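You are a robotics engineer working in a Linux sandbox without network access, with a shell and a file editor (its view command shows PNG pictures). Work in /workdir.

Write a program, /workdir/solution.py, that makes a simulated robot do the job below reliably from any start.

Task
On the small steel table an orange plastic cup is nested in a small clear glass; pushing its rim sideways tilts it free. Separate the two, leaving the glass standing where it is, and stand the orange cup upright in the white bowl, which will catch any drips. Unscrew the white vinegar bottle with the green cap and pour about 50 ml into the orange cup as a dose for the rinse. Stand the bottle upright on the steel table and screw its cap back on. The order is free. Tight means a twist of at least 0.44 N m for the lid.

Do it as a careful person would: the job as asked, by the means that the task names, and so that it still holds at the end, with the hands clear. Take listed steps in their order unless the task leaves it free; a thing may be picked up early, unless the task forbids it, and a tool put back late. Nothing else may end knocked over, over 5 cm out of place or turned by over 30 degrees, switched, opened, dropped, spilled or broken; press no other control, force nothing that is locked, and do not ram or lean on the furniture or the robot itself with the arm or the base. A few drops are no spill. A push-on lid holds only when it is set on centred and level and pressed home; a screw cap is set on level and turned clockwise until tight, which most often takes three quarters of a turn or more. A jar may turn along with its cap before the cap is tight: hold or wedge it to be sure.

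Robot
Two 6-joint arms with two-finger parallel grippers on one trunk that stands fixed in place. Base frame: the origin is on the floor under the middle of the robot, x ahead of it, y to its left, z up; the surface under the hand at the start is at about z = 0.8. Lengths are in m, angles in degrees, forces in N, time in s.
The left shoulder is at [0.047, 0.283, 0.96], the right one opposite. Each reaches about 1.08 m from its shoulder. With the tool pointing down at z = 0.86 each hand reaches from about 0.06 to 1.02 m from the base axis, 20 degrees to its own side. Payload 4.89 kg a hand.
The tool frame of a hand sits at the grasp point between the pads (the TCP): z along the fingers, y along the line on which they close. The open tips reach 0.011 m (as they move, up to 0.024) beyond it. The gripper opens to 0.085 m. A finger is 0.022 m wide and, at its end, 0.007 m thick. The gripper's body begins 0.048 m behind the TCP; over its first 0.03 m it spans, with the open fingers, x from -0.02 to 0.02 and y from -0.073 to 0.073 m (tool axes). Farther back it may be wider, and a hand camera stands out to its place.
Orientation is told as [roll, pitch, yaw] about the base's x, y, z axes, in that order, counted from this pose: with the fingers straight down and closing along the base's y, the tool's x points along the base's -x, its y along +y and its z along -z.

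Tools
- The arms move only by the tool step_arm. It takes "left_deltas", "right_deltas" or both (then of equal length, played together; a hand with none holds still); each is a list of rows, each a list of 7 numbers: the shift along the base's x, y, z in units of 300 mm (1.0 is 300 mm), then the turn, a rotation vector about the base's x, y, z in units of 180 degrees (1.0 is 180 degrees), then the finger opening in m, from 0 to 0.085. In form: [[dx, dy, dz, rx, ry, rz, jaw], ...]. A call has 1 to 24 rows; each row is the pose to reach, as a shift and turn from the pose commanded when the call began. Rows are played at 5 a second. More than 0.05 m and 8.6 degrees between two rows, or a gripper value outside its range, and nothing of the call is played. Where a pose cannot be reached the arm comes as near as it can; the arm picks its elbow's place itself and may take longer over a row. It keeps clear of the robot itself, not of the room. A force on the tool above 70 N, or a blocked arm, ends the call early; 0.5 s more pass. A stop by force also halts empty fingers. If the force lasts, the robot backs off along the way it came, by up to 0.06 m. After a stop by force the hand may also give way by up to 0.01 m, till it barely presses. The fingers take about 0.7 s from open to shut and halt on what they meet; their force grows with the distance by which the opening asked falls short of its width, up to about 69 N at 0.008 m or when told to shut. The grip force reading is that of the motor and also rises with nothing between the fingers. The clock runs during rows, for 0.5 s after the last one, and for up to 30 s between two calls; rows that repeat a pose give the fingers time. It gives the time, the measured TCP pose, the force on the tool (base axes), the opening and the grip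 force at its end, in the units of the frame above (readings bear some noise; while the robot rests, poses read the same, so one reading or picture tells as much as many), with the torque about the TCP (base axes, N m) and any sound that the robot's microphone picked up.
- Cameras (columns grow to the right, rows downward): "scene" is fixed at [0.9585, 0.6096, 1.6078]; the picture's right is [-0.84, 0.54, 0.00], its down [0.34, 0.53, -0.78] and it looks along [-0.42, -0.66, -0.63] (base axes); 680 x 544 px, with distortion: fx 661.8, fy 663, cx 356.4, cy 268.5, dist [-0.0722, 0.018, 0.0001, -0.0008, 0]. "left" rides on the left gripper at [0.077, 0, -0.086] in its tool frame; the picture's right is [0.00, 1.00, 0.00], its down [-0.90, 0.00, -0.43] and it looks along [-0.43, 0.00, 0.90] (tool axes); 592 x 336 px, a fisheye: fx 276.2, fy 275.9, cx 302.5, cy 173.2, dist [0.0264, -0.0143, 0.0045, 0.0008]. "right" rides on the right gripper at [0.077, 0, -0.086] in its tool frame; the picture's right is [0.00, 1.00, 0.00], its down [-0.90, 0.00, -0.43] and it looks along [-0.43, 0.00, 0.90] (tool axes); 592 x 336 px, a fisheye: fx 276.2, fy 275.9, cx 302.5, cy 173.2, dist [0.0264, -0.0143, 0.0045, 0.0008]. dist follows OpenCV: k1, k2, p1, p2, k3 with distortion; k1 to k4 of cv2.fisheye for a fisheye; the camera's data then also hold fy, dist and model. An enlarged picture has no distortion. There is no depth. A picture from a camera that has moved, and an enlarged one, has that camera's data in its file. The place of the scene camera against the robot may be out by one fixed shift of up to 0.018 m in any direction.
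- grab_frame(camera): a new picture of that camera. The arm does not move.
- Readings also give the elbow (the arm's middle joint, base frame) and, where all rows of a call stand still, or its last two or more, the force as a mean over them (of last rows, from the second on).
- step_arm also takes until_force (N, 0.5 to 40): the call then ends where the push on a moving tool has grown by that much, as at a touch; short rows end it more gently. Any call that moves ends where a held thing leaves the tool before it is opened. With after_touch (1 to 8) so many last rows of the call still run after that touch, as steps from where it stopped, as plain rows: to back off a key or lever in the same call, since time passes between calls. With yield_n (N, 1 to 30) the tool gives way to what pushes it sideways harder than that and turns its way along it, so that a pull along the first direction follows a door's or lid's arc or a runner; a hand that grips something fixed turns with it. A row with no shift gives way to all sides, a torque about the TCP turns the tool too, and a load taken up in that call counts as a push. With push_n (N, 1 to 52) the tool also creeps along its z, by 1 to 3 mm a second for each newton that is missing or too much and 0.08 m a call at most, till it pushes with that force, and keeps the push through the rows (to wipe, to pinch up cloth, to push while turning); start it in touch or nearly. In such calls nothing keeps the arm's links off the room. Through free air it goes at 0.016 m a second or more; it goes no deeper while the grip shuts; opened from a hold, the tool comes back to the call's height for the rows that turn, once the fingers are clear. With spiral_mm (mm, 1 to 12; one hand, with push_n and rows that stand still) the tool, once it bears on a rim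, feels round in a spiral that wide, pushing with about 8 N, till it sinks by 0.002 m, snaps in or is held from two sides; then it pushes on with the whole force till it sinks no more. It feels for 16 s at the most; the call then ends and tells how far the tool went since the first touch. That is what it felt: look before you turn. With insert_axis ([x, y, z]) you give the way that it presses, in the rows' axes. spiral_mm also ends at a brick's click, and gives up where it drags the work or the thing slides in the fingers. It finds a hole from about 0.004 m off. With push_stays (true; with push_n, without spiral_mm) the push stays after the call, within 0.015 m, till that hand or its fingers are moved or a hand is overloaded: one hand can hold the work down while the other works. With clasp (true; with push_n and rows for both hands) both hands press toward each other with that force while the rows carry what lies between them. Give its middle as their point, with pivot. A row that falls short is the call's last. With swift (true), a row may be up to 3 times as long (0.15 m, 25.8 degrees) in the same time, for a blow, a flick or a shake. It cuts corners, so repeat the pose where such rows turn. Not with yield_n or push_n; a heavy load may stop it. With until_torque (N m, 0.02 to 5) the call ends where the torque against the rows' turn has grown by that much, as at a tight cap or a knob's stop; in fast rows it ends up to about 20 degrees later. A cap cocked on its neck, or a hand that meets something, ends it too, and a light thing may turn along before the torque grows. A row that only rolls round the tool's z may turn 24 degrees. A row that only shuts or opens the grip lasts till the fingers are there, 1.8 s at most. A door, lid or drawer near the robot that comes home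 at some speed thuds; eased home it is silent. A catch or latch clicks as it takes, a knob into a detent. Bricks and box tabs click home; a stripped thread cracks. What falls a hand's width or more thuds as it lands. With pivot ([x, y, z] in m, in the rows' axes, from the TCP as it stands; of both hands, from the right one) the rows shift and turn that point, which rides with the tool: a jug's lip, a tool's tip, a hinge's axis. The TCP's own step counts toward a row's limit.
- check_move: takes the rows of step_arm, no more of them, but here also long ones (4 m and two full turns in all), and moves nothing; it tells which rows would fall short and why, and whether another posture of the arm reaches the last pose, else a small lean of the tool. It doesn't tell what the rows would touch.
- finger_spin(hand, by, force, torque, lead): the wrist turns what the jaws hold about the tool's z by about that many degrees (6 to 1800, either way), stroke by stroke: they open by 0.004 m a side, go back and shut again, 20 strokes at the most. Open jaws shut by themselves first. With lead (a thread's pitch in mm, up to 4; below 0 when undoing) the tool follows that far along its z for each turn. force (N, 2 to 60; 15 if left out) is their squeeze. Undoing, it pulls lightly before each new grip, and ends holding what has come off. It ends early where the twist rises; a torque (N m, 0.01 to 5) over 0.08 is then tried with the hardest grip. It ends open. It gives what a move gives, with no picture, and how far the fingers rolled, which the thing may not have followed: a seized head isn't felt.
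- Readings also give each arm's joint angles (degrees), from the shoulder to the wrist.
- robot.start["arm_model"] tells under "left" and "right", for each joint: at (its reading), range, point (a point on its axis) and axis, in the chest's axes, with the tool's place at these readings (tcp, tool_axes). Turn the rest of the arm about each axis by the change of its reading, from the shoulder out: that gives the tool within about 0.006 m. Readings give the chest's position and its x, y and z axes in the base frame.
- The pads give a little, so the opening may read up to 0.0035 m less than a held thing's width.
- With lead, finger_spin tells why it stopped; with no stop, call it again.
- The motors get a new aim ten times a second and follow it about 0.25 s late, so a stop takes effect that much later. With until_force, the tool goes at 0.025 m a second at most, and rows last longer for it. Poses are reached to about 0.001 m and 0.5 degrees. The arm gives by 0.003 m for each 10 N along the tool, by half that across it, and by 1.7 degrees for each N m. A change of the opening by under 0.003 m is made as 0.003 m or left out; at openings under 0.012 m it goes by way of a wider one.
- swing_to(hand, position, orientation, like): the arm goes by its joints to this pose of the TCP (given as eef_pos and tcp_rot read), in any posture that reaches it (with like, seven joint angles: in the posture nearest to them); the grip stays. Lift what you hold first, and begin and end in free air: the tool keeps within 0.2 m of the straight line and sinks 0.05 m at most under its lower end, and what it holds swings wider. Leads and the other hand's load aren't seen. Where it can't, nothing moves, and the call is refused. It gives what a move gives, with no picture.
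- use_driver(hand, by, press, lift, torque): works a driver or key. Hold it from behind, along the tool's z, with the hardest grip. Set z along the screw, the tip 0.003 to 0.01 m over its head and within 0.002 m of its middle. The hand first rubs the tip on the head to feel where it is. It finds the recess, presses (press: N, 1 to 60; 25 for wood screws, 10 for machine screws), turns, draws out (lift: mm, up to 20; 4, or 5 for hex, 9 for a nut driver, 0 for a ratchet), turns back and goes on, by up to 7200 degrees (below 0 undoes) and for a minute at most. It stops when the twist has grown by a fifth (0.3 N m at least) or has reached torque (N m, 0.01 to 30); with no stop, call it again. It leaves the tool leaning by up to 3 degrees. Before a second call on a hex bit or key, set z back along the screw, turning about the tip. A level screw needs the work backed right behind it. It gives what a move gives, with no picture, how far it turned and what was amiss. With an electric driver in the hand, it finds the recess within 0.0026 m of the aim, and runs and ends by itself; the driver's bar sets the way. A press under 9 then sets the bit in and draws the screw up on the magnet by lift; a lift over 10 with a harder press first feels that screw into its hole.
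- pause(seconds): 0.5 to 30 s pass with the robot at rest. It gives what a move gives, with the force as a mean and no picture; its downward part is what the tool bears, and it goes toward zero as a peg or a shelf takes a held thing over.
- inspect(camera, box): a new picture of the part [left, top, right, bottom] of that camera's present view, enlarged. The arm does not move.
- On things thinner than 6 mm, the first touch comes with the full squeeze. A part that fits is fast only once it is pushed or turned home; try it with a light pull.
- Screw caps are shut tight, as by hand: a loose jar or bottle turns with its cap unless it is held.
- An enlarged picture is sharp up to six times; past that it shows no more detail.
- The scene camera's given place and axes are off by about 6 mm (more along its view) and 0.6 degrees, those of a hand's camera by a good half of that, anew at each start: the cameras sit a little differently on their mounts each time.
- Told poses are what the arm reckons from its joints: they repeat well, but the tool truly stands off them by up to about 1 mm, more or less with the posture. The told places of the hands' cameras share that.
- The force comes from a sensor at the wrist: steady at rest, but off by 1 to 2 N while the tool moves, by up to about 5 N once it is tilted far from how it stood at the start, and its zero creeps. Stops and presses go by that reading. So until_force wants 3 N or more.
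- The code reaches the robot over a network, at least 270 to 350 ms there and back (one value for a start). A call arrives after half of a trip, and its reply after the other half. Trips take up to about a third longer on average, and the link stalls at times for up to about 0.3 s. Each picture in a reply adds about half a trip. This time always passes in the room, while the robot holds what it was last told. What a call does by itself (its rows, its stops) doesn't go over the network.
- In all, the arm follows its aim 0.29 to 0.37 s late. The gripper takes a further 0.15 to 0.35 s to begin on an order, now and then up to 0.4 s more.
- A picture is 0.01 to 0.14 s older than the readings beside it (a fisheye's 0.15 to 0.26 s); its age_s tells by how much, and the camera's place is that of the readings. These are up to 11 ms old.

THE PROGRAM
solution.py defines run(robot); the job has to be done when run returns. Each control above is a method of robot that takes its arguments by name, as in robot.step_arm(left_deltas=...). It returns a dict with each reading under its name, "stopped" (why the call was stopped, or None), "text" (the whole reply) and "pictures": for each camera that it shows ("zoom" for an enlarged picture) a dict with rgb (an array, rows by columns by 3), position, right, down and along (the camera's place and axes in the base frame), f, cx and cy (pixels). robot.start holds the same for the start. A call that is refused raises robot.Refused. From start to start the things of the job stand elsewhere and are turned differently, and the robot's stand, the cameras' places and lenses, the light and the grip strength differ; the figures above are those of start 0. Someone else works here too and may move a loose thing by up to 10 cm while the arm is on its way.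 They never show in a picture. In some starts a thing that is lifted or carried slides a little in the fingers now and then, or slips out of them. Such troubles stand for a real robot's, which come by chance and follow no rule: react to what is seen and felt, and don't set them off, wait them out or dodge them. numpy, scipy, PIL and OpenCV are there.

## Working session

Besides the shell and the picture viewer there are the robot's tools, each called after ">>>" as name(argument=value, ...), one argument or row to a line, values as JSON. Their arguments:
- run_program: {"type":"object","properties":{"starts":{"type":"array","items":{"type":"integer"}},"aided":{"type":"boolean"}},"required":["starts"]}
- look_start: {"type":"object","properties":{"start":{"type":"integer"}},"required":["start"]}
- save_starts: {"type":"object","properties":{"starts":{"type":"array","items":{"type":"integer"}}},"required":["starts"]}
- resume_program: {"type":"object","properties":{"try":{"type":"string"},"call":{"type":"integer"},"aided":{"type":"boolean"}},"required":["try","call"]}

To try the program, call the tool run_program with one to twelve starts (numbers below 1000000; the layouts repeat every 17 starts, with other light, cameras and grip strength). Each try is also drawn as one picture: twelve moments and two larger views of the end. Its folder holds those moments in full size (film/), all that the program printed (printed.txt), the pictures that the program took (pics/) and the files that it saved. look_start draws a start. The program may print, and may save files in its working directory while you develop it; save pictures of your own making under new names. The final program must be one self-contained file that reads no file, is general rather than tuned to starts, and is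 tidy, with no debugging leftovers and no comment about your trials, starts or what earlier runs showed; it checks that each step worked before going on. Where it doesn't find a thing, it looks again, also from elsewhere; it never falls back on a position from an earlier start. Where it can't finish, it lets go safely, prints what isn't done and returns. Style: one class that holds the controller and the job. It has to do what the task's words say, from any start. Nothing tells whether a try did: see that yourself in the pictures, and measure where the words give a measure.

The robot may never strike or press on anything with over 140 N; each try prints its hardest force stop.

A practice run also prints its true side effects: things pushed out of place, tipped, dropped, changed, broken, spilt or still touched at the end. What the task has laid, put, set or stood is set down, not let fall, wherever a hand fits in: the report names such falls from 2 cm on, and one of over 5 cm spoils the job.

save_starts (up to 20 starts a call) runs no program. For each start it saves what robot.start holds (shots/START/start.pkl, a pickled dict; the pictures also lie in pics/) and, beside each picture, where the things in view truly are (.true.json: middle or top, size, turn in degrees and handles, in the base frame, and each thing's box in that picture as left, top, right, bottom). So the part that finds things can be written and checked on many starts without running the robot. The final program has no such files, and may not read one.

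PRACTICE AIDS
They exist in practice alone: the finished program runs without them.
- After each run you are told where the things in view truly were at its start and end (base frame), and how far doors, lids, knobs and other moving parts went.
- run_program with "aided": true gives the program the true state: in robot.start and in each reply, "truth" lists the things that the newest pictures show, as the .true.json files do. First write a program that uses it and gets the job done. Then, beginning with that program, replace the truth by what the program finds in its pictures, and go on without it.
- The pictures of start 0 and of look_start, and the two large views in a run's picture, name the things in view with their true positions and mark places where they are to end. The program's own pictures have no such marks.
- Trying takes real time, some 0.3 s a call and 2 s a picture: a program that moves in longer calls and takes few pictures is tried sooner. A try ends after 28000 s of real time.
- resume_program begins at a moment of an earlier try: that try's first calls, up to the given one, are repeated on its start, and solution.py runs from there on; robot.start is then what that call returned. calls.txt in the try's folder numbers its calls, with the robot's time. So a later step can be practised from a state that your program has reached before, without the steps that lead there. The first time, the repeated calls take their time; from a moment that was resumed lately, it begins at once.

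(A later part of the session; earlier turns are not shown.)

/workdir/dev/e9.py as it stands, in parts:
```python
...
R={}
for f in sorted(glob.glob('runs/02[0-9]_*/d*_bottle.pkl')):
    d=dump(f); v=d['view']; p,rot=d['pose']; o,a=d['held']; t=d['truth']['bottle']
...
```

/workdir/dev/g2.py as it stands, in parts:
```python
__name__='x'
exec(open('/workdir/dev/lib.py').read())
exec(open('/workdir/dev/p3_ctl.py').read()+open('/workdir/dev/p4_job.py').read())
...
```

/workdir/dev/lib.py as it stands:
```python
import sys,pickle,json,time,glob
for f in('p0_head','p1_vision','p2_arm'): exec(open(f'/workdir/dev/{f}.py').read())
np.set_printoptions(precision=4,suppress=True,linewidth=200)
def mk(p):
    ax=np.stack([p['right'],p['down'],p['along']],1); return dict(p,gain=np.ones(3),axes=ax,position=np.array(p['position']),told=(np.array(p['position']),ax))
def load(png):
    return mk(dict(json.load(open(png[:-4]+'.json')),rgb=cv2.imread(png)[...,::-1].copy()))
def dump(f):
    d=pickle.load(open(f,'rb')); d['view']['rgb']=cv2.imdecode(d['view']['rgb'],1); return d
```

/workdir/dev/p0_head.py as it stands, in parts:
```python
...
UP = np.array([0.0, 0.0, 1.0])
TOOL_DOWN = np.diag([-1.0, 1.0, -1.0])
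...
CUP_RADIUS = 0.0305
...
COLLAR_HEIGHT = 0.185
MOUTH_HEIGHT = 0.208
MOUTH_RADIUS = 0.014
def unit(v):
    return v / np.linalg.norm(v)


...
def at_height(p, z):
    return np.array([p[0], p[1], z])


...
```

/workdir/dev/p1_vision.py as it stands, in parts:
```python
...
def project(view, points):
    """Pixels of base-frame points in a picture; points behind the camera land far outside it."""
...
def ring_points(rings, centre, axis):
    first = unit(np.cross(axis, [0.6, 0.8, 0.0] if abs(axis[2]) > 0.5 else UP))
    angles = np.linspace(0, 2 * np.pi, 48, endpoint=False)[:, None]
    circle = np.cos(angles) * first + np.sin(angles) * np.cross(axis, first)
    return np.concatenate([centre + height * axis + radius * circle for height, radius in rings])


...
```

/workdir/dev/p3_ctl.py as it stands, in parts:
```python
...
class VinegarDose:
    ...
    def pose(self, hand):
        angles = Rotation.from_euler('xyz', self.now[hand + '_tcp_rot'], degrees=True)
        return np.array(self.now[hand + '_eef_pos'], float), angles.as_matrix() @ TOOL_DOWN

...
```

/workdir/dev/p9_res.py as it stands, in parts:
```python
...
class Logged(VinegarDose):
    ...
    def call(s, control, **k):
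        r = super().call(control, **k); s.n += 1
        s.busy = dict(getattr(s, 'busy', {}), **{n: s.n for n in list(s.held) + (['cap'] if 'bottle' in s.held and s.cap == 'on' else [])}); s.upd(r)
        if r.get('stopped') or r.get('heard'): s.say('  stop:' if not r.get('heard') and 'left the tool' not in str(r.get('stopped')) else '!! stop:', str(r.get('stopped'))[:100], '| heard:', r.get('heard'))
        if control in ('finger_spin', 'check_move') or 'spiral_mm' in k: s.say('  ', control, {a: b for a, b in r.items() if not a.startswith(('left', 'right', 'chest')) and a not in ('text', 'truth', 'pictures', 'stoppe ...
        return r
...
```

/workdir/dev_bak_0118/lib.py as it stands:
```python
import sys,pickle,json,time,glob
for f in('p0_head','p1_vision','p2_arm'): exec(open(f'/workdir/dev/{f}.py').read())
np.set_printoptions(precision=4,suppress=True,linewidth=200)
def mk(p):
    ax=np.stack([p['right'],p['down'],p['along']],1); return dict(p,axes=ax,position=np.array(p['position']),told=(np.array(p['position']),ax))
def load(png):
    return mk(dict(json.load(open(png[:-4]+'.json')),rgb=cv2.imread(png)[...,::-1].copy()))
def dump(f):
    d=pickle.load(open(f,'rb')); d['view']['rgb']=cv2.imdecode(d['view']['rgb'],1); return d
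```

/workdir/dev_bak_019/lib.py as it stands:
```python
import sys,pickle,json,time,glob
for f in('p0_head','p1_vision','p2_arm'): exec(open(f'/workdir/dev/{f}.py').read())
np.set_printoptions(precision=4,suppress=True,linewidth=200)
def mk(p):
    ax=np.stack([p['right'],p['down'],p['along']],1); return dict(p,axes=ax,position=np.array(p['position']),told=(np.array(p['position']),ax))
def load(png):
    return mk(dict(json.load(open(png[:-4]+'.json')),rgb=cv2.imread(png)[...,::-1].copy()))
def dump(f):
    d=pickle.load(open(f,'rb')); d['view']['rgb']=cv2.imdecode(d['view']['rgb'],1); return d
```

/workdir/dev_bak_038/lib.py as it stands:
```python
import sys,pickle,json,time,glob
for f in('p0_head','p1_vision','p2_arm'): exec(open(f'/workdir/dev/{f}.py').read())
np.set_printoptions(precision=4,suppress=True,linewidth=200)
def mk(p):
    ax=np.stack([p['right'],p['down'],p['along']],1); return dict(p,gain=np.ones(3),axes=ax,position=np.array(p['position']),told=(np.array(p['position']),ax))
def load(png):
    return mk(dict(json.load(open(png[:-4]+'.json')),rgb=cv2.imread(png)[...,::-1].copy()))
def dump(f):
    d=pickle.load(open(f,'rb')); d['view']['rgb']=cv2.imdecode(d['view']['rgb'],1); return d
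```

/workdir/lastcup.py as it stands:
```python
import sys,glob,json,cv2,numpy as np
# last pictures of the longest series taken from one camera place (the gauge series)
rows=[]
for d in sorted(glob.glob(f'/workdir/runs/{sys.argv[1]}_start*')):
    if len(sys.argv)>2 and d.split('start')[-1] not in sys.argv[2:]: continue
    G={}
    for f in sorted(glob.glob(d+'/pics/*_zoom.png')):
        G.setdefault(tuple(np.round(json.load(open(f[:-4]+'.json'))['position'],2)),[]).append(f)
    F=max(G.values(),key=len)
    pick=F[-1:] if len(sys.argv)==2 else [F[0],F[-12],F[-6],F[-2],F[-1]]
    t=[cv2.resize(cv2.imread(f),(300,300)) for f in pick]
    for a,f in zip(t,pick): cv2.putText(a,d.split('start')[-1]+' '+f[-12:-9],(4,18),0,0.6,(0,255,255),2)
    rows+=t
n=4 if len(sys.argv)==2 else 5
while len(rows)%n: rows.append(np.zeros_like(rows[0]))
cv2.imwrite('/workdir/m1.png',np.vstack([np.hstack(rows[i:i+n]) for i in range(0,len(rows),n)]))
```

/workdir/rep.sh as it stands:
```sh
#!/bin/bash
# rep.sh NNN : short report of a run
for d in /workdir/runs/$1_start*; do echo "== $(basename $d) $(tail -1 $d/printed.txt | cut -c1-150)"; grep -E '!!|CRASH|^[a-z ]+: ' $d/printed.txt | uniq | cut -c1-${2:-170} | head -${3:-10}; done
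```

>>> run_program(
  starts=[1109,1039,1094,1091,1134,1045,1110,1017,1008,1022],
  aided=true,
)

```text
start 1109: the program ran to its end; ended at 439 s after 232 calls; force stops 0; side effects: none; picture: runs/042_start1109/film.png
truly, at the start (base frame, m): dosing cup middle [0.656, 0.07, 0.843], turned 90.0 degrees; breakfast bowl middle [0.453, -0.075, 0.827], turned 96.0 degrees; cleaning vinegar bottle middle [0.281, 0.167, 0.904], turned -78.0 degrees; ware table top [0.6, 0.08, 0.8], turned 90.0 degrees; stud press lever middle [0.599, -0.33, 1.089], turned to -0.0 degrees (shut 0.0, open 19.0); lid middle [0.281, 0.167, 1.0], turned -78.0 degrees; press ram middle [0.64, -0.33, 0.991], slid to -0.0 (shut 0.0, open 0.042); apron strap middle [0.498, -0.325, 0.862], its own corners [[0.536, -0.459, 0.861], [0.544, -0.199, 0.861], [0.473, -0.193, 0.861], [0.464, -0.451, 0.862]], 100% lying open
truly, at the end (base frame, m): dosing cup middle [0.454, -0.075, 0.839], turned 78.0 degrees; breakfast bowl middle [0.453, -0.075, 0.827], turned 96.0 degrees; cleaning vinegar bottle middle [0.442, 0.127, 0.904], turned -87.0 degrees; ware table top [0.6, 0.08, 0.8], turned 90.0 degrees; stud press lever middle [0.599, -0.33, 1.089], turned to -0.0 degrees (shut 0.0, open 19.0); lid middle [0.442, 0.127, 1.0], turned -2.0 degrees; press ram middle [0.64, -0.33, 0.991], slid to -0.0 (shut 0.0, open 0.042); apron strap middle [0.498, -0.325, 0.862], its own corners [[0.536, -0.459, 0.861], [0.544, -0.199, 0.861], [0.473, -0.193, 0.861], [0.464, -0.451, 0.862]], 100% lying open
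truly, parts that move: stud press lever turns from 0 (shut) to 19 (open) degrees: -0 at the start, -0 to -0 on the way, -0 at the end; press ram slides from 0 (shut) to 42 (open) mm: -0 at the start, -0 to -0 on the way, -0 at the end
d pose is now the measured one'} [0.4404, 0.1271, 1.0159] 0.0352 [0.44, 0.126, 1.004] | rolled None
[222 387 r1586] tighten
[225 420 r1676]    stop: the twist at the wrist rose to the torque asked for | heard: None
[225 420 r1676]     finger_spin {'time': 419.7, 'fingers rolled': 248.0, 'strokes': 4} [0.4408, 0.126, 1.012] 0.052 [0.441, 0.126, 1.001] | rolled 248.0
[227 422 r1689]    see bottle right 0.02 [0.4396 0.1258 1.    ]  sc 0.98 dz -1.9 err [-1.4 -0.2]
[227 422 r1689] let_go right
[228 427 r1704] let_go left
The orange cup holds about 51 ml.
                                                                                                                                                                                                                                                                                                                                                                                                                                                                                                                                                                                                                                                                                                                                                                                                                                                                                                                                                                                                                                                                                                                                                                                                                                                                                                                                                                                                                                                                                                                                                                                                                                                                        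                                                                                                                                                                                                                                                                                                    |
END [] poured 51.3 t 438 calls 232 cpu 13

start 1039: the program ran to its end; ended at 433 s after 251 calls; force stops 0; side effects: none; picture: runs/042_start1039/film.png
truly, at the start (base frame, m): dosing cup middle [0.74, 0.002, 0.843], turned 90.0 degrees; breakfast bowl middle [0.592, -0.169, 0.827], turned -157.0 degrees; cleaning vinegar bottle middle [0.362, -0.109, 0.904], turned -152.0 degrees; ware table top [0.6, -0.02, 0.8], turned 90.0 degrees; stud press lever middle [0.599, -0.43, 1.089], turned to -0.0 degrees (shut 0.0, open 19.0); lid middle [0.362, -0.109, 1.0], turned -152.0 degrees; press ram middle [0.64, -0.43, 0.991], slid to -0.0 (shut 0.0, open 0.042); apron strap middle [0.498, -0.425, 0.862], its own corners [[0.536, -0.559, 0.861], [0.544, -0.299, 0.861], [0.473, -0.293, 0.861], [0.464, -0.551, 0.862]], 100% lying open; lid middle [0.89, -0.32, 1.11], turned -100.0 degrees; softener bottle middle [0.89, -0.32, 0.989], turned -100.0 degrees
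truly, at the end (base frame, m): dosing cup middle [0.593, -0.169, 0.839], turned 76.0 degrees; breakfast bowl middle [0.592, -0.169, 0.827], turned -157.0 degrees; cleaning vinegar bottle middle [0.369, -0.123, 0.904], turned -156.0 degrees; ware table top [0.6, -0.02, 0.8], turned 90.0 degrees; lid middle [0.369, -0.123, 1.001], turned -120.0 degrees; stud press lever middle [0.599, -0.43, 1.089], turned to -0.0 degrees (shut 0.0, open 19.0); press ram middle [0.64, -0.43, 0.991], slid to -0.0 (shut 0.0, open 0.042); apron strap middle [0.498, -0.425, 0.862], its own corners [[0.536, -0.559, 0.861], [0.544, -0.299, 0.861], [0.473, -0.293, 0.861], [0.464, -0.551, 0.862]], 100% lying open
truly, parts that move: stud press lever turns from 0 (shut) to 19 (open) degrees: -0 at the start, -0 to -0 on the way, -0 at the end; press ram slides from 0 (shut) to 42 (open) mm: -0 at the start, -0 to -0 on the way, -0 at the end
ght hand): the force on the tool changed by as much as was asked; the commanded | heard: None
[241 381 r1868] tighten
[244 415 r1975]    stop: the twist at the wrist rose to the torque asked for | heard: None
[244 415 r1975]     finger_spin {'time': 414.9, 'fingers rolled': 245.0, 'strokes': 4} [0.369, -0.123, 1.0124] 0.0521 [0.369, -0.123, 1.001] | rolled 245.0
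[246 418 r1990]    see bottle right 0.02 [ 0.369  -0.1239  1.    ]  sc 1.00 dz -0.1 err [ 0.  -0.9]
[246 418 r1990] let_go right
[247 421 r2002] let_go left
The orange cup holds about 51 ml.
                                                                                                                                                                                                                                                                                                                                                                                                                                                                                                                                                                                                                                                                                                                                                                                                                                                                                                                                                                                                                                                                                                                                                                                                                                                                                                                                                                                                                                                                                                                                                                                                                                                                                                                                                                                                                                                                                                                                                                            |
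END [] poured 50.8 t 433 calls 251 cpu 14

start 1094: the program ran to its end; ended at 362 s after 196 calls; force stops 0; side effects: none; picture: runs/042_start1094/film.png
truly, at the start (base frame, m): dosing cup middle [0.739, 0.07, 0.843], turned 90.0 degrees; breakfast bowl middle [0.433, 0.203, 0.827], turned 15.0 degrees; cleaning vinegar bottle middle [0.477, 0.018, 0.904], turned -10.0 degrees; ware table top [0.65, 0.08, 0.8], turned 90.0 degrees; stud press lever middle [0.649, -0.33, 1.089], turned to -0.0 degrees (shut 0.0, open 19.0); press ram middle [0.69, -0.33, 0.991], slid to -0.0 (shut 0.0, open 0.042); lid middle [0.477, 0.018, 1.0], turned -10.0 degrees; apron strap middle [0.548, -0.325, 0.862], its own corners [[0.586, -0.459, 0.861], [0.594, -0.199, 0.861], [0.523, -0.193, 0.861], [0.514, -0.451, 0.862]], 100% lying open; lid middle [0.94, -0.22, 1.11], turned -100.0 degrees
truly, at the end (base frame, m): dosing cup middle [0.432, 0.203, 0.839], turned 105.0 degrees; breakfast bowl middle [0.433, 0.203, 0.827], turned 15.0 degrees; cleaning vinegar bottle middle [0.477, 0.018, 0.904], turned -6.0 degrees; ware table top [0.65, 0.08, 0.8], turned 90.0 degrees; stud press lever middle [0.649, -0.33, 1.089], turned to -0.0 degrees (shut 0.0, open 19.0); lid middle [0.477, 0.018, 1.001], turned -40.0 degrees; press ram middle [0.69, -0.33, 0.991], slid to -0.0 (shut 0.0, open 0.042); apron strap middle [0.548, -0.325, 0.862], its own corners [[0.586, -0.459, 0.861], [0.594, -0.199, 0.861], [0.523, -0.193, 0.861], [0.514, -0.451, 0.862]], 100% lying open
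truly, parts that move: stud press lever turns from 0 (shut) to 19 (open) degrees: -0 at the start, -0 to -0 on the way, -0 at the end; press ram slides from 0 (shut) to 42 (open) mm: -0 at the start, -0 to -0 on the way, -0 at the end
ed pose is now the measured one'} [0.4768, 0.0182, 1.016] 0.0356 [0.477, 0.018, 1.004] | rolled None
[186 313 r1409] tighten
[189 344 r1494]    stop: the twist at the wrist rose to the torque asked for | heard: None
[189 344 r1494]     finger_spin {'time': 344.0, 'fingers rolled': 261.0, 'strokes': 4} [0.4769, 0.0183, 1.0128] 0.052 [0.477, 0.018, 1.001] | rolled 261.0
[191 347 r1505]    see bottle right 0.02 [0.4779 0.0184 1.    ]  sc 0.99 dz 0.5 err [0.9 0.4]
[191 347 r1505] let_go right
[192 351 r1515] let_go left
The orange cup holds about 51 ml.
                                                                                                                                                                                                                                                                                                                                                                                                                                                                                                                                                                                                                                                                                                                                                                                                                                                                                                                                                                                                                                                                                                                                                                                                                                                                                                                                                                                                                                                                                                                                                                                                                                                                        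                                                                                                                                                                                                                                                                                                    |
END [] poured 50.8 t 362 calls 196 cpu 11

start 1091: the program ran to its end; ended at 371 s after 205 calls; force stops 0; side effects: none; picture: runs/042_start1091/film.png
truly, at the start (base frame, m): dosing cup middle [0.79, -0.08, 0.843], turned 90.0 degrees; breakfast bowl middle [0.569, 0.072, 0.827], turned 179.0 degrees; cleaning vinegar bottle middle [0.438, 0.035, 0.904], turned -138.0 degrees; ware table top [0.65, -0.02, 0.8], turned 90.0 degrees; lid middle [0.438, 0.035, 1.0], turned -138.0 degrees; stud press lever middle [0.649, -0.43, 1.089], turned to -0.0 degrees (shut 0.0, open 19.0); press ram middle [0.69, -0.43, 0.991], slid to -0.0 (shut 0.0, open 0.042); apron strap middle [0.548, -0.425, 0.862], its own corners [[0.586, -0.559, 0.861], [0.594, -0.299, 0.861], [0.523, -0.293, 0.861], [0.514, -0.551, 0.862]], 100% lying open; lid middle [0.94, -0.32, 1.11], turned -100.0 degrees; small glass middle [0.79, -0.08, 0.825], turned 90.0 degrees
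truly, at the end (base frame, m): dosing cup middle [0.567, 0.072, 0.839], turned 106.0 degrees; breakfast bowl middle [0.569, 0.072, 0.827], turned 179.0 degrees; cleaning vinegar bottle middle [0.439, 0.034, 0.904], turned -145.0 degrees; ware table top [0.65, -0.02, 0.8], turned 90.0 degrees; stud press lever middle [0.649, -0.43, 1.089], turned to -0.0 degrees (shut 0.0, open 19.0); lid middle [0.439, 0.034, 1.001], turned -111.0 degrees
truly, parts that move: stud press lever turns from 0 (shut) to 19 (open) degrees: -0 at the start, -0 to -0 on the way, -0 at the end; press ram slides from 0 (shut) to 42 (open) mm: -0 at the start, -0 to -0 on the way, -0 at the end
 18 (right hand): the force on the tool changed by as much as was asked; the commanded | heard: None
[194 318 r1376] tighten
[197 350 r1464]    stop: the twist at the wrist rose to the torque asked for | heard: None
[197 350 r1464]     finger_spin {'time': 349.9, 'fingers rolled': 251.0, 'strokes': 4} [0.44, 0.0332, 1.0129] 0.0521 [0.44, 0.033, 1.001] | rolled 251.0
[199 353 r1475]    see bottle right 0.02 [0.4405 0.032  1.    ]  sc 0.98 dz 1.1 err [ 0.5 -2. ]
[199 353 r1475] let_go right
[200 357 r1484] let_go left
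The orange cup holds about 51 ml.
                                                                                                                                                                                                                                                                                                                                                                                                                                                                                                                                                                                                                                                                                                                                                                                                                                                                                                                                                                                                                                                                                                                                                                                                                                                                                                                                                                                                                                                                                                                                                                                                                                                                                                                                                                                                                                                                                                                                                                            |
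END [] poured 51.3 t 371 calls 205 cpu 12

start 1134: the program ran to its end; ended at 413 s after 219 calls; force stops 0; side effects: none; picture: runs/042_start1134/film.png
truly, at the start (base frame, m): dosing cup middle [0.79, 0.064, 0.843], turned 90.0 degrees; breakfast bowl middle [0.487, 0.04, 0.827], turned 97.0 degrees; cleaning vinegar bottle middle [0.49, 0.187, 0.904], turned -87.0 degrees; ware table top [0.65, 0.03, 0.8], turned 90.0 degrees; lid middle [0.49, 0.187, 1.0], turned -87.0 degrees; stud press lever middle [0.649, -0.38, 1.089], turned to -0.0 degrees (shut 0.0, open 19.0); press ram middle [0.69, -0.38, 0.991], slid to -0.0 (shut 0.0, open 0.042); apron strap middle [0.548, -0.375, 0.862], its own corners [[0.586, -0.509, 0.861], [0.594, -0.249, 0.861], [0.523, -0.243, 0.861], [0.514, -0.501, 0.862]], 100% lying open
truly, at the end (base frame, m): dosing cup middle [0.487, 0.04, 0.839], turned 76.0 degrees; breakfast bowl middle [0.487, 0.04, 0.827], turned 97.0 degrees; cleaning vinegar bottle middle [0.488, 0.189, 0.904], turned -86.0 degrees; ware table top [0.65, 0.03, 0.8], turned 90.0 degrees; lid middle [0.488, 0.189, 1.001], turned -56.0 degrees; stud press lever middle [0.649, -0.38, 1.089], turned to -0.0 degrees (shut 0.0, open 19.0); press ram middle [0.69, -0.38, 0.991], slid to -0.0 (shut 0.0, open 0.042)
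truly, parts that move: stud press lever turns from 0 (shut) to 19 (open) degrees: -0 at the start, -0 to -0 on the way, -0 at the end; press ram slides from 0 (shut) to 42 (open) mm: -0 at the start, -0 to -0 on the way, -0 at the end
 19 (right hand): the force on the tool changed by as much as was asked; the commanded | heard: None
[209 360 r1486] tighten
[212 393 r1578]    stop: the twist at the wrist rose to the torque asked for | heard: None
[212 393 r1578]     finger_spin {'time': 392.9, 'fingers rolled': 249.0, 'strokes': 4} [0.4876, 0.1885, 1.0125] 0.052 [0.487, 0.189, 1.001] | rolled 249.0
[214 396 r1592]    see bottle right 0.02 [0.4881 0.1898 1.    ]  sc 0.99 dz 0.5 err [0.1 0.8]
[214 396 r1592] let_go right
[215 401 r1609] let_go left
The orange cup holds about 50 ml.
                                                                                                                                                                                                                                                                                                                                                                                                                                                                                                                                                                                                                                                                                                                                                                                                                                                                                                                                                                                                                                                                                                                                                                                                                                                                                                                                                                                                                                                                                                                                                                                                                                                                        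                                                                                                                                                                                                                                                                                                    |
END [] poured 50.4 t 412 calls 219 cpu 13

start 1045: the program ran to its end; ended at 400 s after 214 calls; force stops 0; side effects: none; picture: runs/042_start1045/film.png
truly, at the start (base frame, m): dosing cup middle [0.754, -0.03, 0.843], turned 90.0 degrees; breakfast bowl middle [0.579, -0.105, 0.827], turned -84.0 degrees; cleaning vinegar bottle middle [0.435, -0.047, 0.904], turned 77.0 degrees; ware table top [0.65, -0.02, 0.8], turned 90.0 degrees; stud press lever middle [0.649, -0.43, 1.089], turned to -0.0 degrees (shut 0.0, open 19.0); lid middle [0.435, -0.047, 1.0], turned 77.0 degrees; press ram middle [0.69, -0.43, 0.991], slid to -0.0 (shut 0.0, open 0.042); apron strap middle [0.548, -0.425, 0.862], its own corners [[0.586, -0.559, 0.861], [0.594, -0.299, 0.861], [0.523, -0.293, 0.861], [0.514, -0.551, 0.862]], 100% lying open
truly, at the end (base frame, m): dosing cup middle [0.578, -0.104, 0.839], turned 75.0 degrees; breakfast bowl middle [0.579, -0.105, 0.827], turned -84.0 degrees; cleaning vinegar bottle middle [0.431, -0.044, 0.904], turned 77.0 degrees; ware table top [0.65, -0.02, 0.8], turned 90.0 degrees; lid middle [0.431, -0.044, 1.001], turned 169.0 degrees; stud press lever middle [0.649, -0.43, 1.089], turned to -0.0 degrees (shut 0.0, open 19.0)
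truly, parts that move: stud press lever turns from 0 (shut) to 19 (open) degrees: -0 at the start, -0 to -0 on the way, -0 at the end; press ram slides from 0 (shut) to 42 (open) mm: -0 at the start, -0 to -0 on the way, -0 at the end
is now the measured one'} [0.4287, -0.0442, 1.0163] 0.0355 [0.43, -0.044, 1.004] | rolled None
[204 348 r1566] tighten
[207 381 r1654]    stop: the twist at the wrist rose to the torque asked for | heard: None
[207 381 r1654]     finger_spin {'time': 380.9, 'fingers rolled': 256.0, 'strokes': 4} [0.4303, -0.0435, 1.0128] 0.052 [0.43, -0.044, 1.001] | rolled 256.0
[209 384 r1666]    see bottle right 0.02 [ 0.4294 -0.0435  1.    ]  sc 0.99 dz 0.4 err [-1.6  0.5]
[209 384 r1666] let_go right
[210 388 r1677] let_go left
The orange cup holds about 54 ml.
                                                                                                                                                                                                                                                                                                                                                                                                                                                                                                                                                                                                                                                                                                                                                                                                                                                                                                                                                                                                                                                                                                                                                                                                                                                                                                                                                                                                                                                                                                                                                                                                                                                                        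                                                                                                                                                                                                                                                                                                    |
END [] poured 54.3 t 399 calls 214 cpu 12

start 1110: the program ran to its end; ended at 391 s after 216 calls; force stops 0; side effects: none; picture: runs/042_start1110/film.png
truly, at the start (base frame, m): dosing cup middle [0.79, -0.105, 0.843], turned 90.0 degrees; breakfast bowl middle [0.727, 0.081, 0.827], turned 95.0 degrees; cleaning vinegar bottle middle [0.373, -0.097, 0.904], turned 19.0 degrees; ware table top [0.65, -0.02, 0.8], turned 90.0 degrees; stud press lever middle [0.649, -0.43, 1.089], turned to -0.0 degrees (shut 0.0, open 19.0); press ram middle [0.69, -0.43, 0.991], slid to -0.0 (shut 0.0, open 0.042); lid middle [0.373, -0.097, 1.0], turned 19.0 degrees; apron strap middle [0.548, -0.425, 0.862], its own corners [[0.586, -0.559, 0.861], [0.594, -0.299, 0.861], [0.523, -0.293, 0.861], [0.514, -0.551, 0.862]], 100% lying open; lid middle [0.94, -0.32, 1.11], turned -100.0 degrees; softener bottle middle [0.94, -0.32, 0.989], turned -100.0 degrees; press stud middle [0.78, -0.535, 0.863], turned 90.0 degrees; small glass middle [0.79, -0.105, 0.825], turned 90.0 degrees
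truly, at the end (base frame, m): dosing cup middle [0.727, 0.082, 0.839], turned 105.0 degrees; breakfast bowl middle [0.727, 0.081, 0.827], turned 95.0 degrees; cleaning vinegar bottle middle [0.372, -0.098, 0.904], turned 23.0 degrees; ware table top [0.65, -0.02, 0.8], turned 90.0 degrees; lid middle [0.372, -0.098, 1.001], turned 51.0 degrees; stud press lever middle [0.649, -0.43, 1.089], turned to -0.0 degrees (shut 0.0, open 19.0)
truly, parts that move: stud press lever turns from 0 (shut) to 19 (open) degrees: -0 at the start, -0 to -0 on the way, -0 at the end; press ram slides from 0 (shut) to 42 (open) mm: -0 at the start, -0 to -0 on the way, -0 at the end
ight hand): the force on the tool changed by as much as was asked; the commanded | heard: None
[206 341 r1519] tighten
[209 373 r1605]    stop: the twist at the wrist rose to the torque asked for | heard: None
[209 373 r1605]     finger_spin {'time': 373.1, 'fingers rolled': 265.0, 'strokes': 4} [0.3722, -0.099, 1.0124] 0.052 [0.372, -0.099, 1.001] | rolled 265.0
[211 376 r1617]    see bottle right 0.02 [ 0.3715 -0.0983  1.    ]  sc 1.00 dz 0.0 err [-0.5  0.7]
[211 376 r1617] let_go right
[212 380 r1626] let_go left
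The orange cup holds about 51 ml.
                                                                                                                                                                                                                                                                                                                                                                                                                                                                                                                                                                                                                                                                                                                                                                                                                                                                                                                                                                                                                                                                                                                                                                                                                                                                                                                                                                                                                                                                                                                                                                                                                                                                                                                                                                                                                                                                                                                                                                            |
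END [] poured 50.8 t 391 calls 216 cpu 12

start 1017: the program ran to its end; ended at 375 s after 209 calls; force stops 0; side effects: none; picture: runs/042_start1017/film.png
truly, at the start (base frame, m): dosing cup middle [0.74, 0.104, 0.843], turned 90.0 degrees; breakfast bowl middle [0.601, 0.055, 0.827], turned 54.0 degrees; cleaning vinegar bottle middle [0.448, 0.207, 0.904], turned 111.0 degrees; ware table top [0.6, 0.03, 0.8], turned 90.0 degrees; lid middle [0.448, 0.207, 1.0], turned 111.0 degrees; stud press lever middle [0.599, -0.38, 1.089], turned to -0.0 degrees (shut 0.0, open 19.0); press ram middle [0.64, -0.38, 0.991], slid to -0.0 (shut 0.0, open 0.042); apron strap middle [0.498, -0.375, 0.862], its own corners [[0.536, -0.509, 0.861], [0.544, -0.249, 0.861], [0.473, -0.243, 0.861], [0.464, -0.501, 0.862]], 100% lying open
truly, at the end (base frame, m): dosing cup middle [0.601, 0.055, 0.839], turned 90.0 degrees; breakfast bowl middle [0.601, 0.055, 0.827], turned 54.0 degrees; cleaning vinegar bottle middle [0.446, 0.206, 0.904], turned 114.0 degrees; ware table top [0.6, 0.03, 0.8], turned 90.0 degrees; lid middle [0.446, 0.206, 1.0], turned -156.0 degrees; stud press lever middle [0.599, -0.38, 1.089], turned to -0.0 degrees (shut 0.0, open 19.0); press ram middle [0.64, -0.38, 0.991], slid to -0.0 (shut 0.0, open 0.042); apron strap middle [0.498, -0.375, 0.862], its own corners [[0.536, -0.509, 0.861], [0.544, -0.249, 0.861], [0.473, -0.243, 0.861], [0.464, -0.501, 0.862]], 100% lying open
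truly, parts that move: stud press lever turns from 0 (shut) to 19 (open) degrees: -0 at the start, -0 to -0 on the way, -0 at the end; press ram slides from 0 (shut) to 42 (open) mm: -0 at the start, -0 to -0 on the way, -0 at the end
 (right hand): the force on the tool changed by as much as was asked; the commanded | heard: None
[199 324 r1463] tighten
[202 356 r1548]    stop: the twist at the wrist rose to the torque asked for | heard: None
[202 356 r1548]     finger_spin {'time': 356.3, 'fingers rolled': 263.0, 'strokes': 4} [0.4462, 0.2061, 1.0121] 0.052 [0.446, 0.206, 1.001] | rolled 263.0
[204 359 r1558]    see bottle right 0.02 [0.4461 0.2051 1.    ]  sc 1.00 dz -0.0 err [ 0.1 -0.9]
[204 359 r1558] let_go right
[205 364 r1572] let_go left
The orange cup holds about 52 ml.
                                                                                                                                                                                                                                                                                                                                                                                                                                                                                                                                                                                                                                                                                                                                                                                                                                                                                                                                                                                                                                                                                                                                                                                                                                                                                                                                                                                                                                                                                                                                                                                                                                                                        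                                                                                                                                                                                                                                                                                                    |
END [] poured 52.3 t 375 calls 209 cpu 12

start 1008: the program ran to its end; ended at 359 s after 203 calls; force stops 0; side effects: none; picture: runs/042_start1008/film.png
truly, at the start (base frame, m): dosing cup middle [0.79, -0.105, 0.843], turned 90.0 degrees; breakfast bowl middle [0.727, 0.081, 0.827], turned 95.0 degrees; cleaning vinegar bottle middle [0.373, -0.097, 0.904], turned 19.0 degrees; ware table top [0.65, -0.02, 0.8], turned 90.0 degrees; stud press lever middle [0.649, -0.43, 1.089], turned to -0.0 degrees (shut 0.0, open 19.0); lid middle [0.373, -0.097, 1.0], turned 19.0 degrees; press ram middle [0.69, -0.43, 0.991], slid to -0.0 (shut 0.0, open 0.042); apron strap middle [0.548, -0.425, 0.862], its own corners [[0.586, -0.559, 0.861], [0.594, -0.299, 0.861], [0.523, -0.293, 0.861], [0.514, -0.551, 0.862]], 100% lying open
truly, at the end (base frame, m): dosing cup middle [0.726, 0.082, 0.839], turned 105.0 degrees; breakfast bowl middle [0.727, 0.081, 0.827], turned 95.0 degrees; cleaning vinegar bottle middle [0.375, -0.097, 0.904], turned 25.0 degrees; ware table top [0.65, -0.02, 0.8], turned 90.0 degrees; lid middle [0.375, -0.097, 1.001], turned 81.0 degrees; stud press lever middle [0.649, -0.43, 1.089], turned to -0.0 degrees (shut 0.0, open 19.0)
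truly, parts that move: stud press lever turns from 0 (shut) to 19 (open) degrees: -0 at the start, -0 to -0 on the way, -0 at the end; press ram slides from 0 (shut) to 42 (open) mm: -0 at the start, -0 to -0 on the way, -0 at the end
ght hand): the force on the tool changed by as much as was asked; the commanded | heard: None
[193 309 r1284] tighten
[196 341 r1373]    stop: the twist at the wrist rose to the torque asked for | heard: None
[196 341 r1373]     finger_spin {'time': 341.4, 'fingers rolled': 264.0, 'strokes': 4} [0.376, -0.0959, 1.0117] 0.052 [0.376, -0.096, 1.001] | rolled 264.0
[198 344 r1386]    see bottle right 0.02 [ 0.3758 -0.0946  1.    ]  sc 1.00 dz -0.1 err [-0.2  1.4]
[198 344 r1386] let_go right
[199 348 r1395] let_go left
The orange cup holds about 51 ml.
                                                                                                                                                                                                                                                                                                                                                                                                                                                                                                                                                                                                                                                                                                                                                                                                                                                                                                                                                                                                                                                                                                                                                                                                                                                                                                                                                                                                                                                                                                                                                                                                                                                                        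                                                                                                                                                                                                                                                                                                    |
END [] poured 50.8 t 358 calls 203 cpu 11

start 1022: the program ran to its end; ended at 415 s after 213 calls; force stops 0; side effects: none; picture: runs/042_start1022/film.png
truly, at the start (base frame, m): dosing cup middle [0.74, 0.002, 0.843], turned 90.0 degrees; breakfast bowl middle [0.592, -0.169, 0.827], turned -157.0 degrees; cleaning vinegar bottle middle [0.362, -0.109, 0.904], turned -152.0 degrees; ware table top [0.6, -0.02, 0.8], turned 90.0 degrees; stud press lever middle [0.599, -0.43, 1.089], turned to -0.0 degrees (shut 0.0, open 19.0); press ram middle [0.64, -0.43, 0.991], slid to -0.0 (shut 0.0, open 0.042); lid middle [0.362, -0.109, 1.0], turned -152.0 degrees; apron strap middle [0.498, -0.425, 0.862], its own corners [[0.536, -0.559, 0.861], [0.544, -0.299, 0.861], [0.473, -0.293, 0.861], [0.464, -0.551, 0.862]], 100% lying open; lid middle [0.89, -0.32, 1.11], turned -100.0 degrees; press stud middle [0.73, -0.535, 0.863], turned 90.0 degrees
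truly, at the end (base frame, m): dosing cup middle [0.591, -0.169, 0.839], turned 76.0 degrees; breakfast bowl middle [0.592, -0.169, 0.827], turned -157.0 degrees; cleaning vinegar bottle middle [0.365, -0.107, 0.904], turned -155.0 degrees; ware table top [0.6, -0.02, 0.8], turned 90.0 degrees; lid middle [0.365, -0.107, 1.0], turned -126.0 degrees; stud press lever middle [0.599, -0.43, 1.089], turned to -0.0 degrees (shut 0.0, open 19.0); press ram middle [0.64, -0.43, 0.991], slid to -0.0 (shut 0.0, open 0.042); apron strap middle [0.498, -0.425, 0.862], its own corners [[0.536, -0.559, 0.861], [0.544, -0.299, 0.861], [0.473, -0.293, 0.861], [0.464, -0.551, 0.862]], 100% lying open
truly, parts that move: stud press lever turns from 0 (shut) to 19 (open) degrees: -0 at the start, -0 to -0 on the way, -0 at the end; press ram slides from 0 (shut) to 42 (open) mm: -0 at the start, -0 to -0 on the way, -0 at the end
is now the measured one'} [0.367, -0.1063, 1.0143] 0.0351 [0.365, -0.107, 1.004] | rolled None
[203 364 r1556] tighten
[206 396 r1652]    stop: the twist at the wrist rose to the torque asked for | heard: None
[206 396 r1652]     finger_spin {'time': 396.4, 'fingers rolled': 262.0, 'strokes': 4} [0.365, -0.1072, 1.0131] 0.0519 [0.365, -0.107, 1.001] | rolled 262.0
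[208 399 r1664]    see bottle right 0.02 [ 0.3651 -0.1058  1.    ]  sc 0.98 dz -1.7 err [0.1 1.2]
[208 399 r1664] let_go right
[209 403 r1674] let_go left
The orange cup holds about 50 ml.
                                                                                                                                                                                                                                                                                                                                                                                                                                                                                                                                                                                                                                                                                                                                                                                                                                                                                                                                                                                                                                                                                                                                                                                                                                                                                                                                                                                                                                                                                                                                                                                                                                                                                                                                                                                                                                                                                                                                                                            |
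END [] poured 49.9 t 414 calls 213 cpu 12
```

```bash
cd /workdir; cp solution_041.py solution.py; md5sum solution.py; ./rep.sh 042 170 12; python3 lastcup.py 042
```

```text
b7b941ff261acdb29058f60a0ced2fd0  solution.py
== 042_start1008 END [] poured 50.8 t 358 calls 203 cpu 11
== 042_start1017 END [] poured 52.3 t 375 calls 209 cpu 12
== 042_start1022 END [] poured 49.9 t 414 calls 213 cpu 12
[194 345 r1493]   !! slid cap [ 0.2  0.4 -2.7] tilt 0
== 042_start1039 END [] poured 50.8 t 433 calls 251 cpu 14
[93 211 r539]  !! slid bottle [-5.2 -0.2  0. ] tilt 42
== 042_start1045 END [] poured 54.3 t 399 calls 214 cpu 12
== 042_start1091 END [] poured 51.3 t 371 calls 205 cpu 12
== 042_start1094 END [] poured 50.8 t 362 calls 196 cpu 11
== 042_start1109 END [] poured 51.3 t 438 calls 232 cpu 13
[86 198 r469]  !! slid cap [-0.7 -1.4 -2.2] tilt 0
== 042_start1110 END [] poured 50.8 t 391 calls 216 cpu 12
== 042_start1134 END [] poured 50.4 t 412 calls 219 cpu 13
```

View /workdir/m1.png

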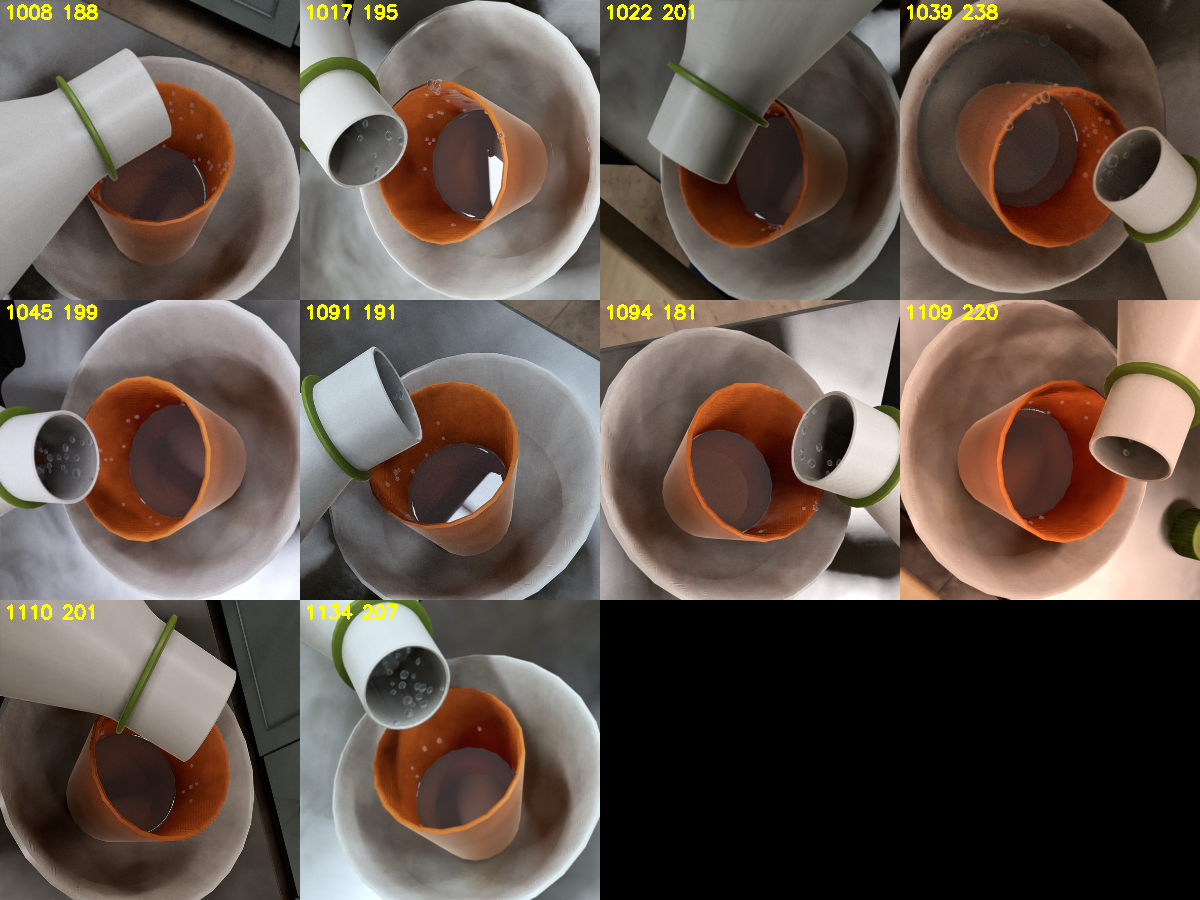

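```bash
cd /workdir; grep -E "hold bottle|slid| ml " runs/042_start1039/printed.txt | cut -c1-175 | awk 'NR<=8 || NR%4==0' | head -40; python3 - <<'E'
exec(open('/workdir/dev/lib.py').read())
F=sorted(glob.glob('runs/042_start1039/d*_gauge.pkl')); print(len(F))
T=[]
for f in [F[int(i)] for i in np.linspace(len(F)*0.3,len(F)-1,12)]:
    d=dump(f); a=cv2.resize(d['view']['rgb'][...,::-1],(330,330)); cv2.putText(a,f"{d['n']} t{d['tilt']:.0f} {d['ml']:.0f}ml",(4,18),0,0.6,(0,255,255),2); T.append(a)
cv2.imwrite('m2.png',np.vstack([np.hstack(T[i:i+4]) for i in range(0,12,4)]))
E
```

```text
[85 193 r491]      hold bottle [0. 0. 0.] w 0.0638 [-109.8    1.    10.4] [ 0.996  0.001 -0.085] tilt 0.3 err [-0.6 -0.4  0.1] true tilt 0 true in tool [-6.3  0.4  1.6]
[87 197 r500]      hold bottle [ 0.2  0.  -0. ] w 0.0638 [-109.6    1.    10.4] [ 0.996  0.001 -0.085] tilt 0.3 err [-0.6 -0.9 -0. ] true tilt 0 true in tool [-5.9  0.1  1.2]
[89 202 r514]     hold bottle [-0.2  0.   0. ] w 0.0638 [-109.8    1.    10.4] [ 0.996  0.001 -0.085] tilt 0.4 err [ 0.1 -0.6 -0.4] true tilt 0 true in tool [-5.8  0.7  1.2]
[93 211 r539]    hold bottle [-6.7  0.   0.6] w 0.0631 [-116.5    1.    11. ] [ 0.996  0.001 -0.085] tilt 43.6 err [ 0.4  0.7 -2.1] true tilt 42 true in tool [-11.    0.5   1.
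[93 211 r539]  !! slid bottle [-5.2 -0.2  0. ] tilt 42
[95 213 r546]    t 213.2 tilt 50.0 ml 0.0 fz -2.1 mean None true tilt 48
[96 213 r548]    hold bottle [-0.5  0.   0. ] w 0.0631 [-117.     1.    11.1] [ 0.996  0.001 -0.085] tilt 49.6 err [ 0.8  1.4 -2.3] true tilt 48 true in tool [-11.    0.6   0.
[98 215 r554]    t 215.4 tilt 53.0 ml 0.0 fz -2.1 mean None true tilt 51
[105 221 r574]    t 221.2 tilt 61.7 ml 0.0 fz -2.0 mean None true tilt 60
[112 227 r594]    t 227.0 tilt 68.8 ml 0.0 fz -2.2 mean None true tilt 66
[119 233 r613]    t 232.8 tilt 74.5 ml 0.0 fz -2.1 mean None true tilt 72
[126 238 r633]    t 238.5 tilt 79.1 ml 0.0 fz -2.5 mean None true tilt 76
[133 244 r654]    t 244.3 tilt 83.3 ml 0.0 fz -2.8 mean None true tilt 80
[140 250 r702]    t 250.2 tilt 87.5 ml 0.0 fz -2.6 mean None true tilt 84
[147 256 r768]    t 255.9 tilt 91.7 ml 0.0 fz -2.6 mean None true tilt 88
[155 263 r905]    t 263.2 tilt 93.1 ml 24.9 fz -2.2 mean [-1.97, 2.69, -2.31] true tilt 90
[163 271 r1056]    t 270.6 tilt 93.6 ml 15.1 fz -2.7 mean [-1.79, 2.77, -2.48] true tilt 90
[171 278 r1176]    t 277.8 tilt 94.7 ml 15.9 fz -2.6 mean None true tilt 92
[179 285 r1316]    t 285.0 tilt 95.2 ml 27.5 fz -2.2 mean [-1.78, 2.65, -2.08] true tilt 92
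[187 292 r1423]    t 292.4 tilt 95.6 ml 36.7 fz -1.9 mean [-1.8, 2.59, -1.89] true tilt 93
[195 300 r1513]    t 299.8 tilt 95.9 ml 43.7 fz -1.7 mean [-1.82, 2.58, -1.91] true tilt 93
[203 307 r1562]    t 307.0 tilt 96.4 ml 46.0 fz -1.9 mean None true tilt 93
53
```

View /workdir/m2.png

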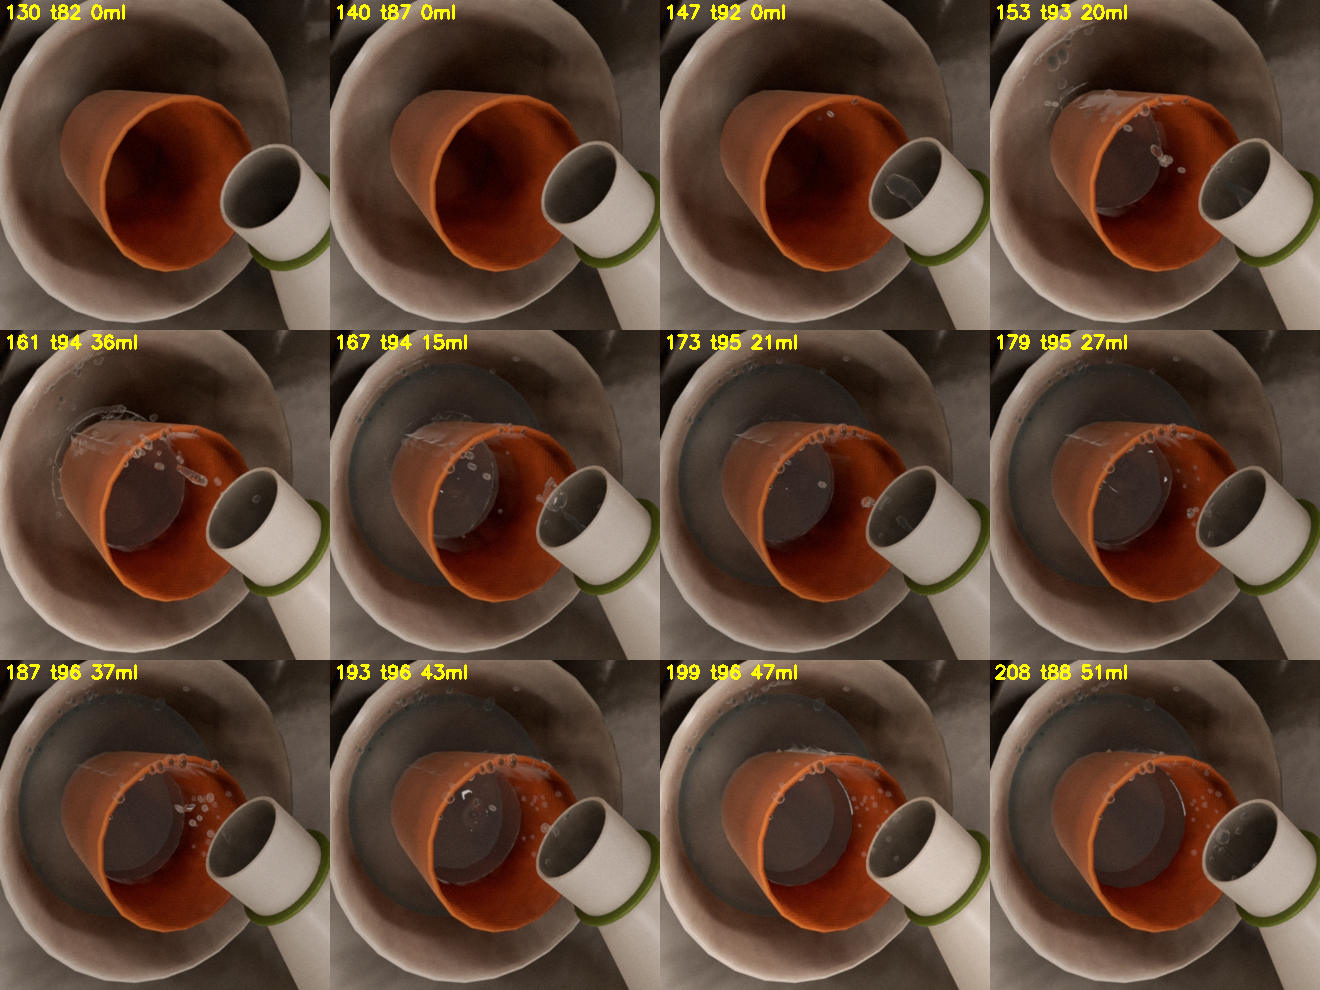

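```bash
cd /workdir; cat > dev/g4.py <<'E'
__name__='x'
exec(open('/workdir/dev/lib.py').read())
def pose_of(now,h): return np.array(now[h+'_eef_pos']),Rotation.from_euler('xyz',now[h+'_tcp_rot'],degrees=True).as_matrix()@TOOL_DOWN
def series(d):
    B=[dump(f) for f in sorted(glob.glob(d+'/d*_bottle.pkl'))]
    for f in sorted(glob.glob(d+'/d*_gauge.pkl')):
        g=dump(f); b=[x for x in B if x['n']<=g['n']][-1]; g['held']=b['held']; g['view'].setdefault('gain',np.ones(3)); yield g
def draw(g):
    v=g['view']; im=v['rgb'][...,::-1].copy(); p,R=pose_of(g['now'],'left'); foot,ax=g['held']; up=R@ax; f=p+R@foot
    def poly(P,c,closed=True): cv2.polylines(im,[project(v,P).round().astype(np.int32)],closed,c,1,cv2.LINE_AA)
    poly(ring_points([(0,0.0179)],f+COLLAR_HEIGHT*up,up),(255,0,255)); poly(ring_points([(0,0.014)],f+MOUTH_HEIGHT*up,up),(255,255,0))
    rim=g['place']['cup']; poly(ring_points([(0,CUP_RADIUS)],rim,UP),(0,255,255))
    ahead=unit(at_height(up,0)); lip=f+MOUTH_HEIGHT*up+MOUTH_RADIUS*unit(np.cross(up,np.cross(up,UP)))
    for s in(0,0.15,0.3):
        t=np.linspace(0,np.sqrt(2*(lip[2]-rim[2])/9.81),10)[:,None]; poly(lip+s*t*ahead-4.9*t*t*UP,(0,255,0),False)
    poly(np.array([rim-0.03*ahead,rim+0.03*ahead]),(0,255,255),False)
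    a=cv2.resize(im,(400,400)); cv2.putText(a,f"{g['n']} t{g['tilt']:.0f} {g['ml']:.0f}ml h{1000*(lip[2]-rim[2]):.0f}",(4,18),0,0.6,(0,255,255),2); return a
if len(sys.argv)>1:
  T=[]
  for d in sys.argv[1:]:
    G=list(series('runs/'+d)); k=next(i for i,g in enumerate(G) if g['ml']>0)
    T+=[draw(G[i]) for i in (k+1,k+3,k+5,k+8)]
  cv2.imwrite('m2.png',np.vstack([np.hstack(T[i:i+4]) for i in range(0,len(T),4)]))
E
python3 dev/g4.py 042_start1039 042_start1017 042_start1094
```

```text
(no output)
```

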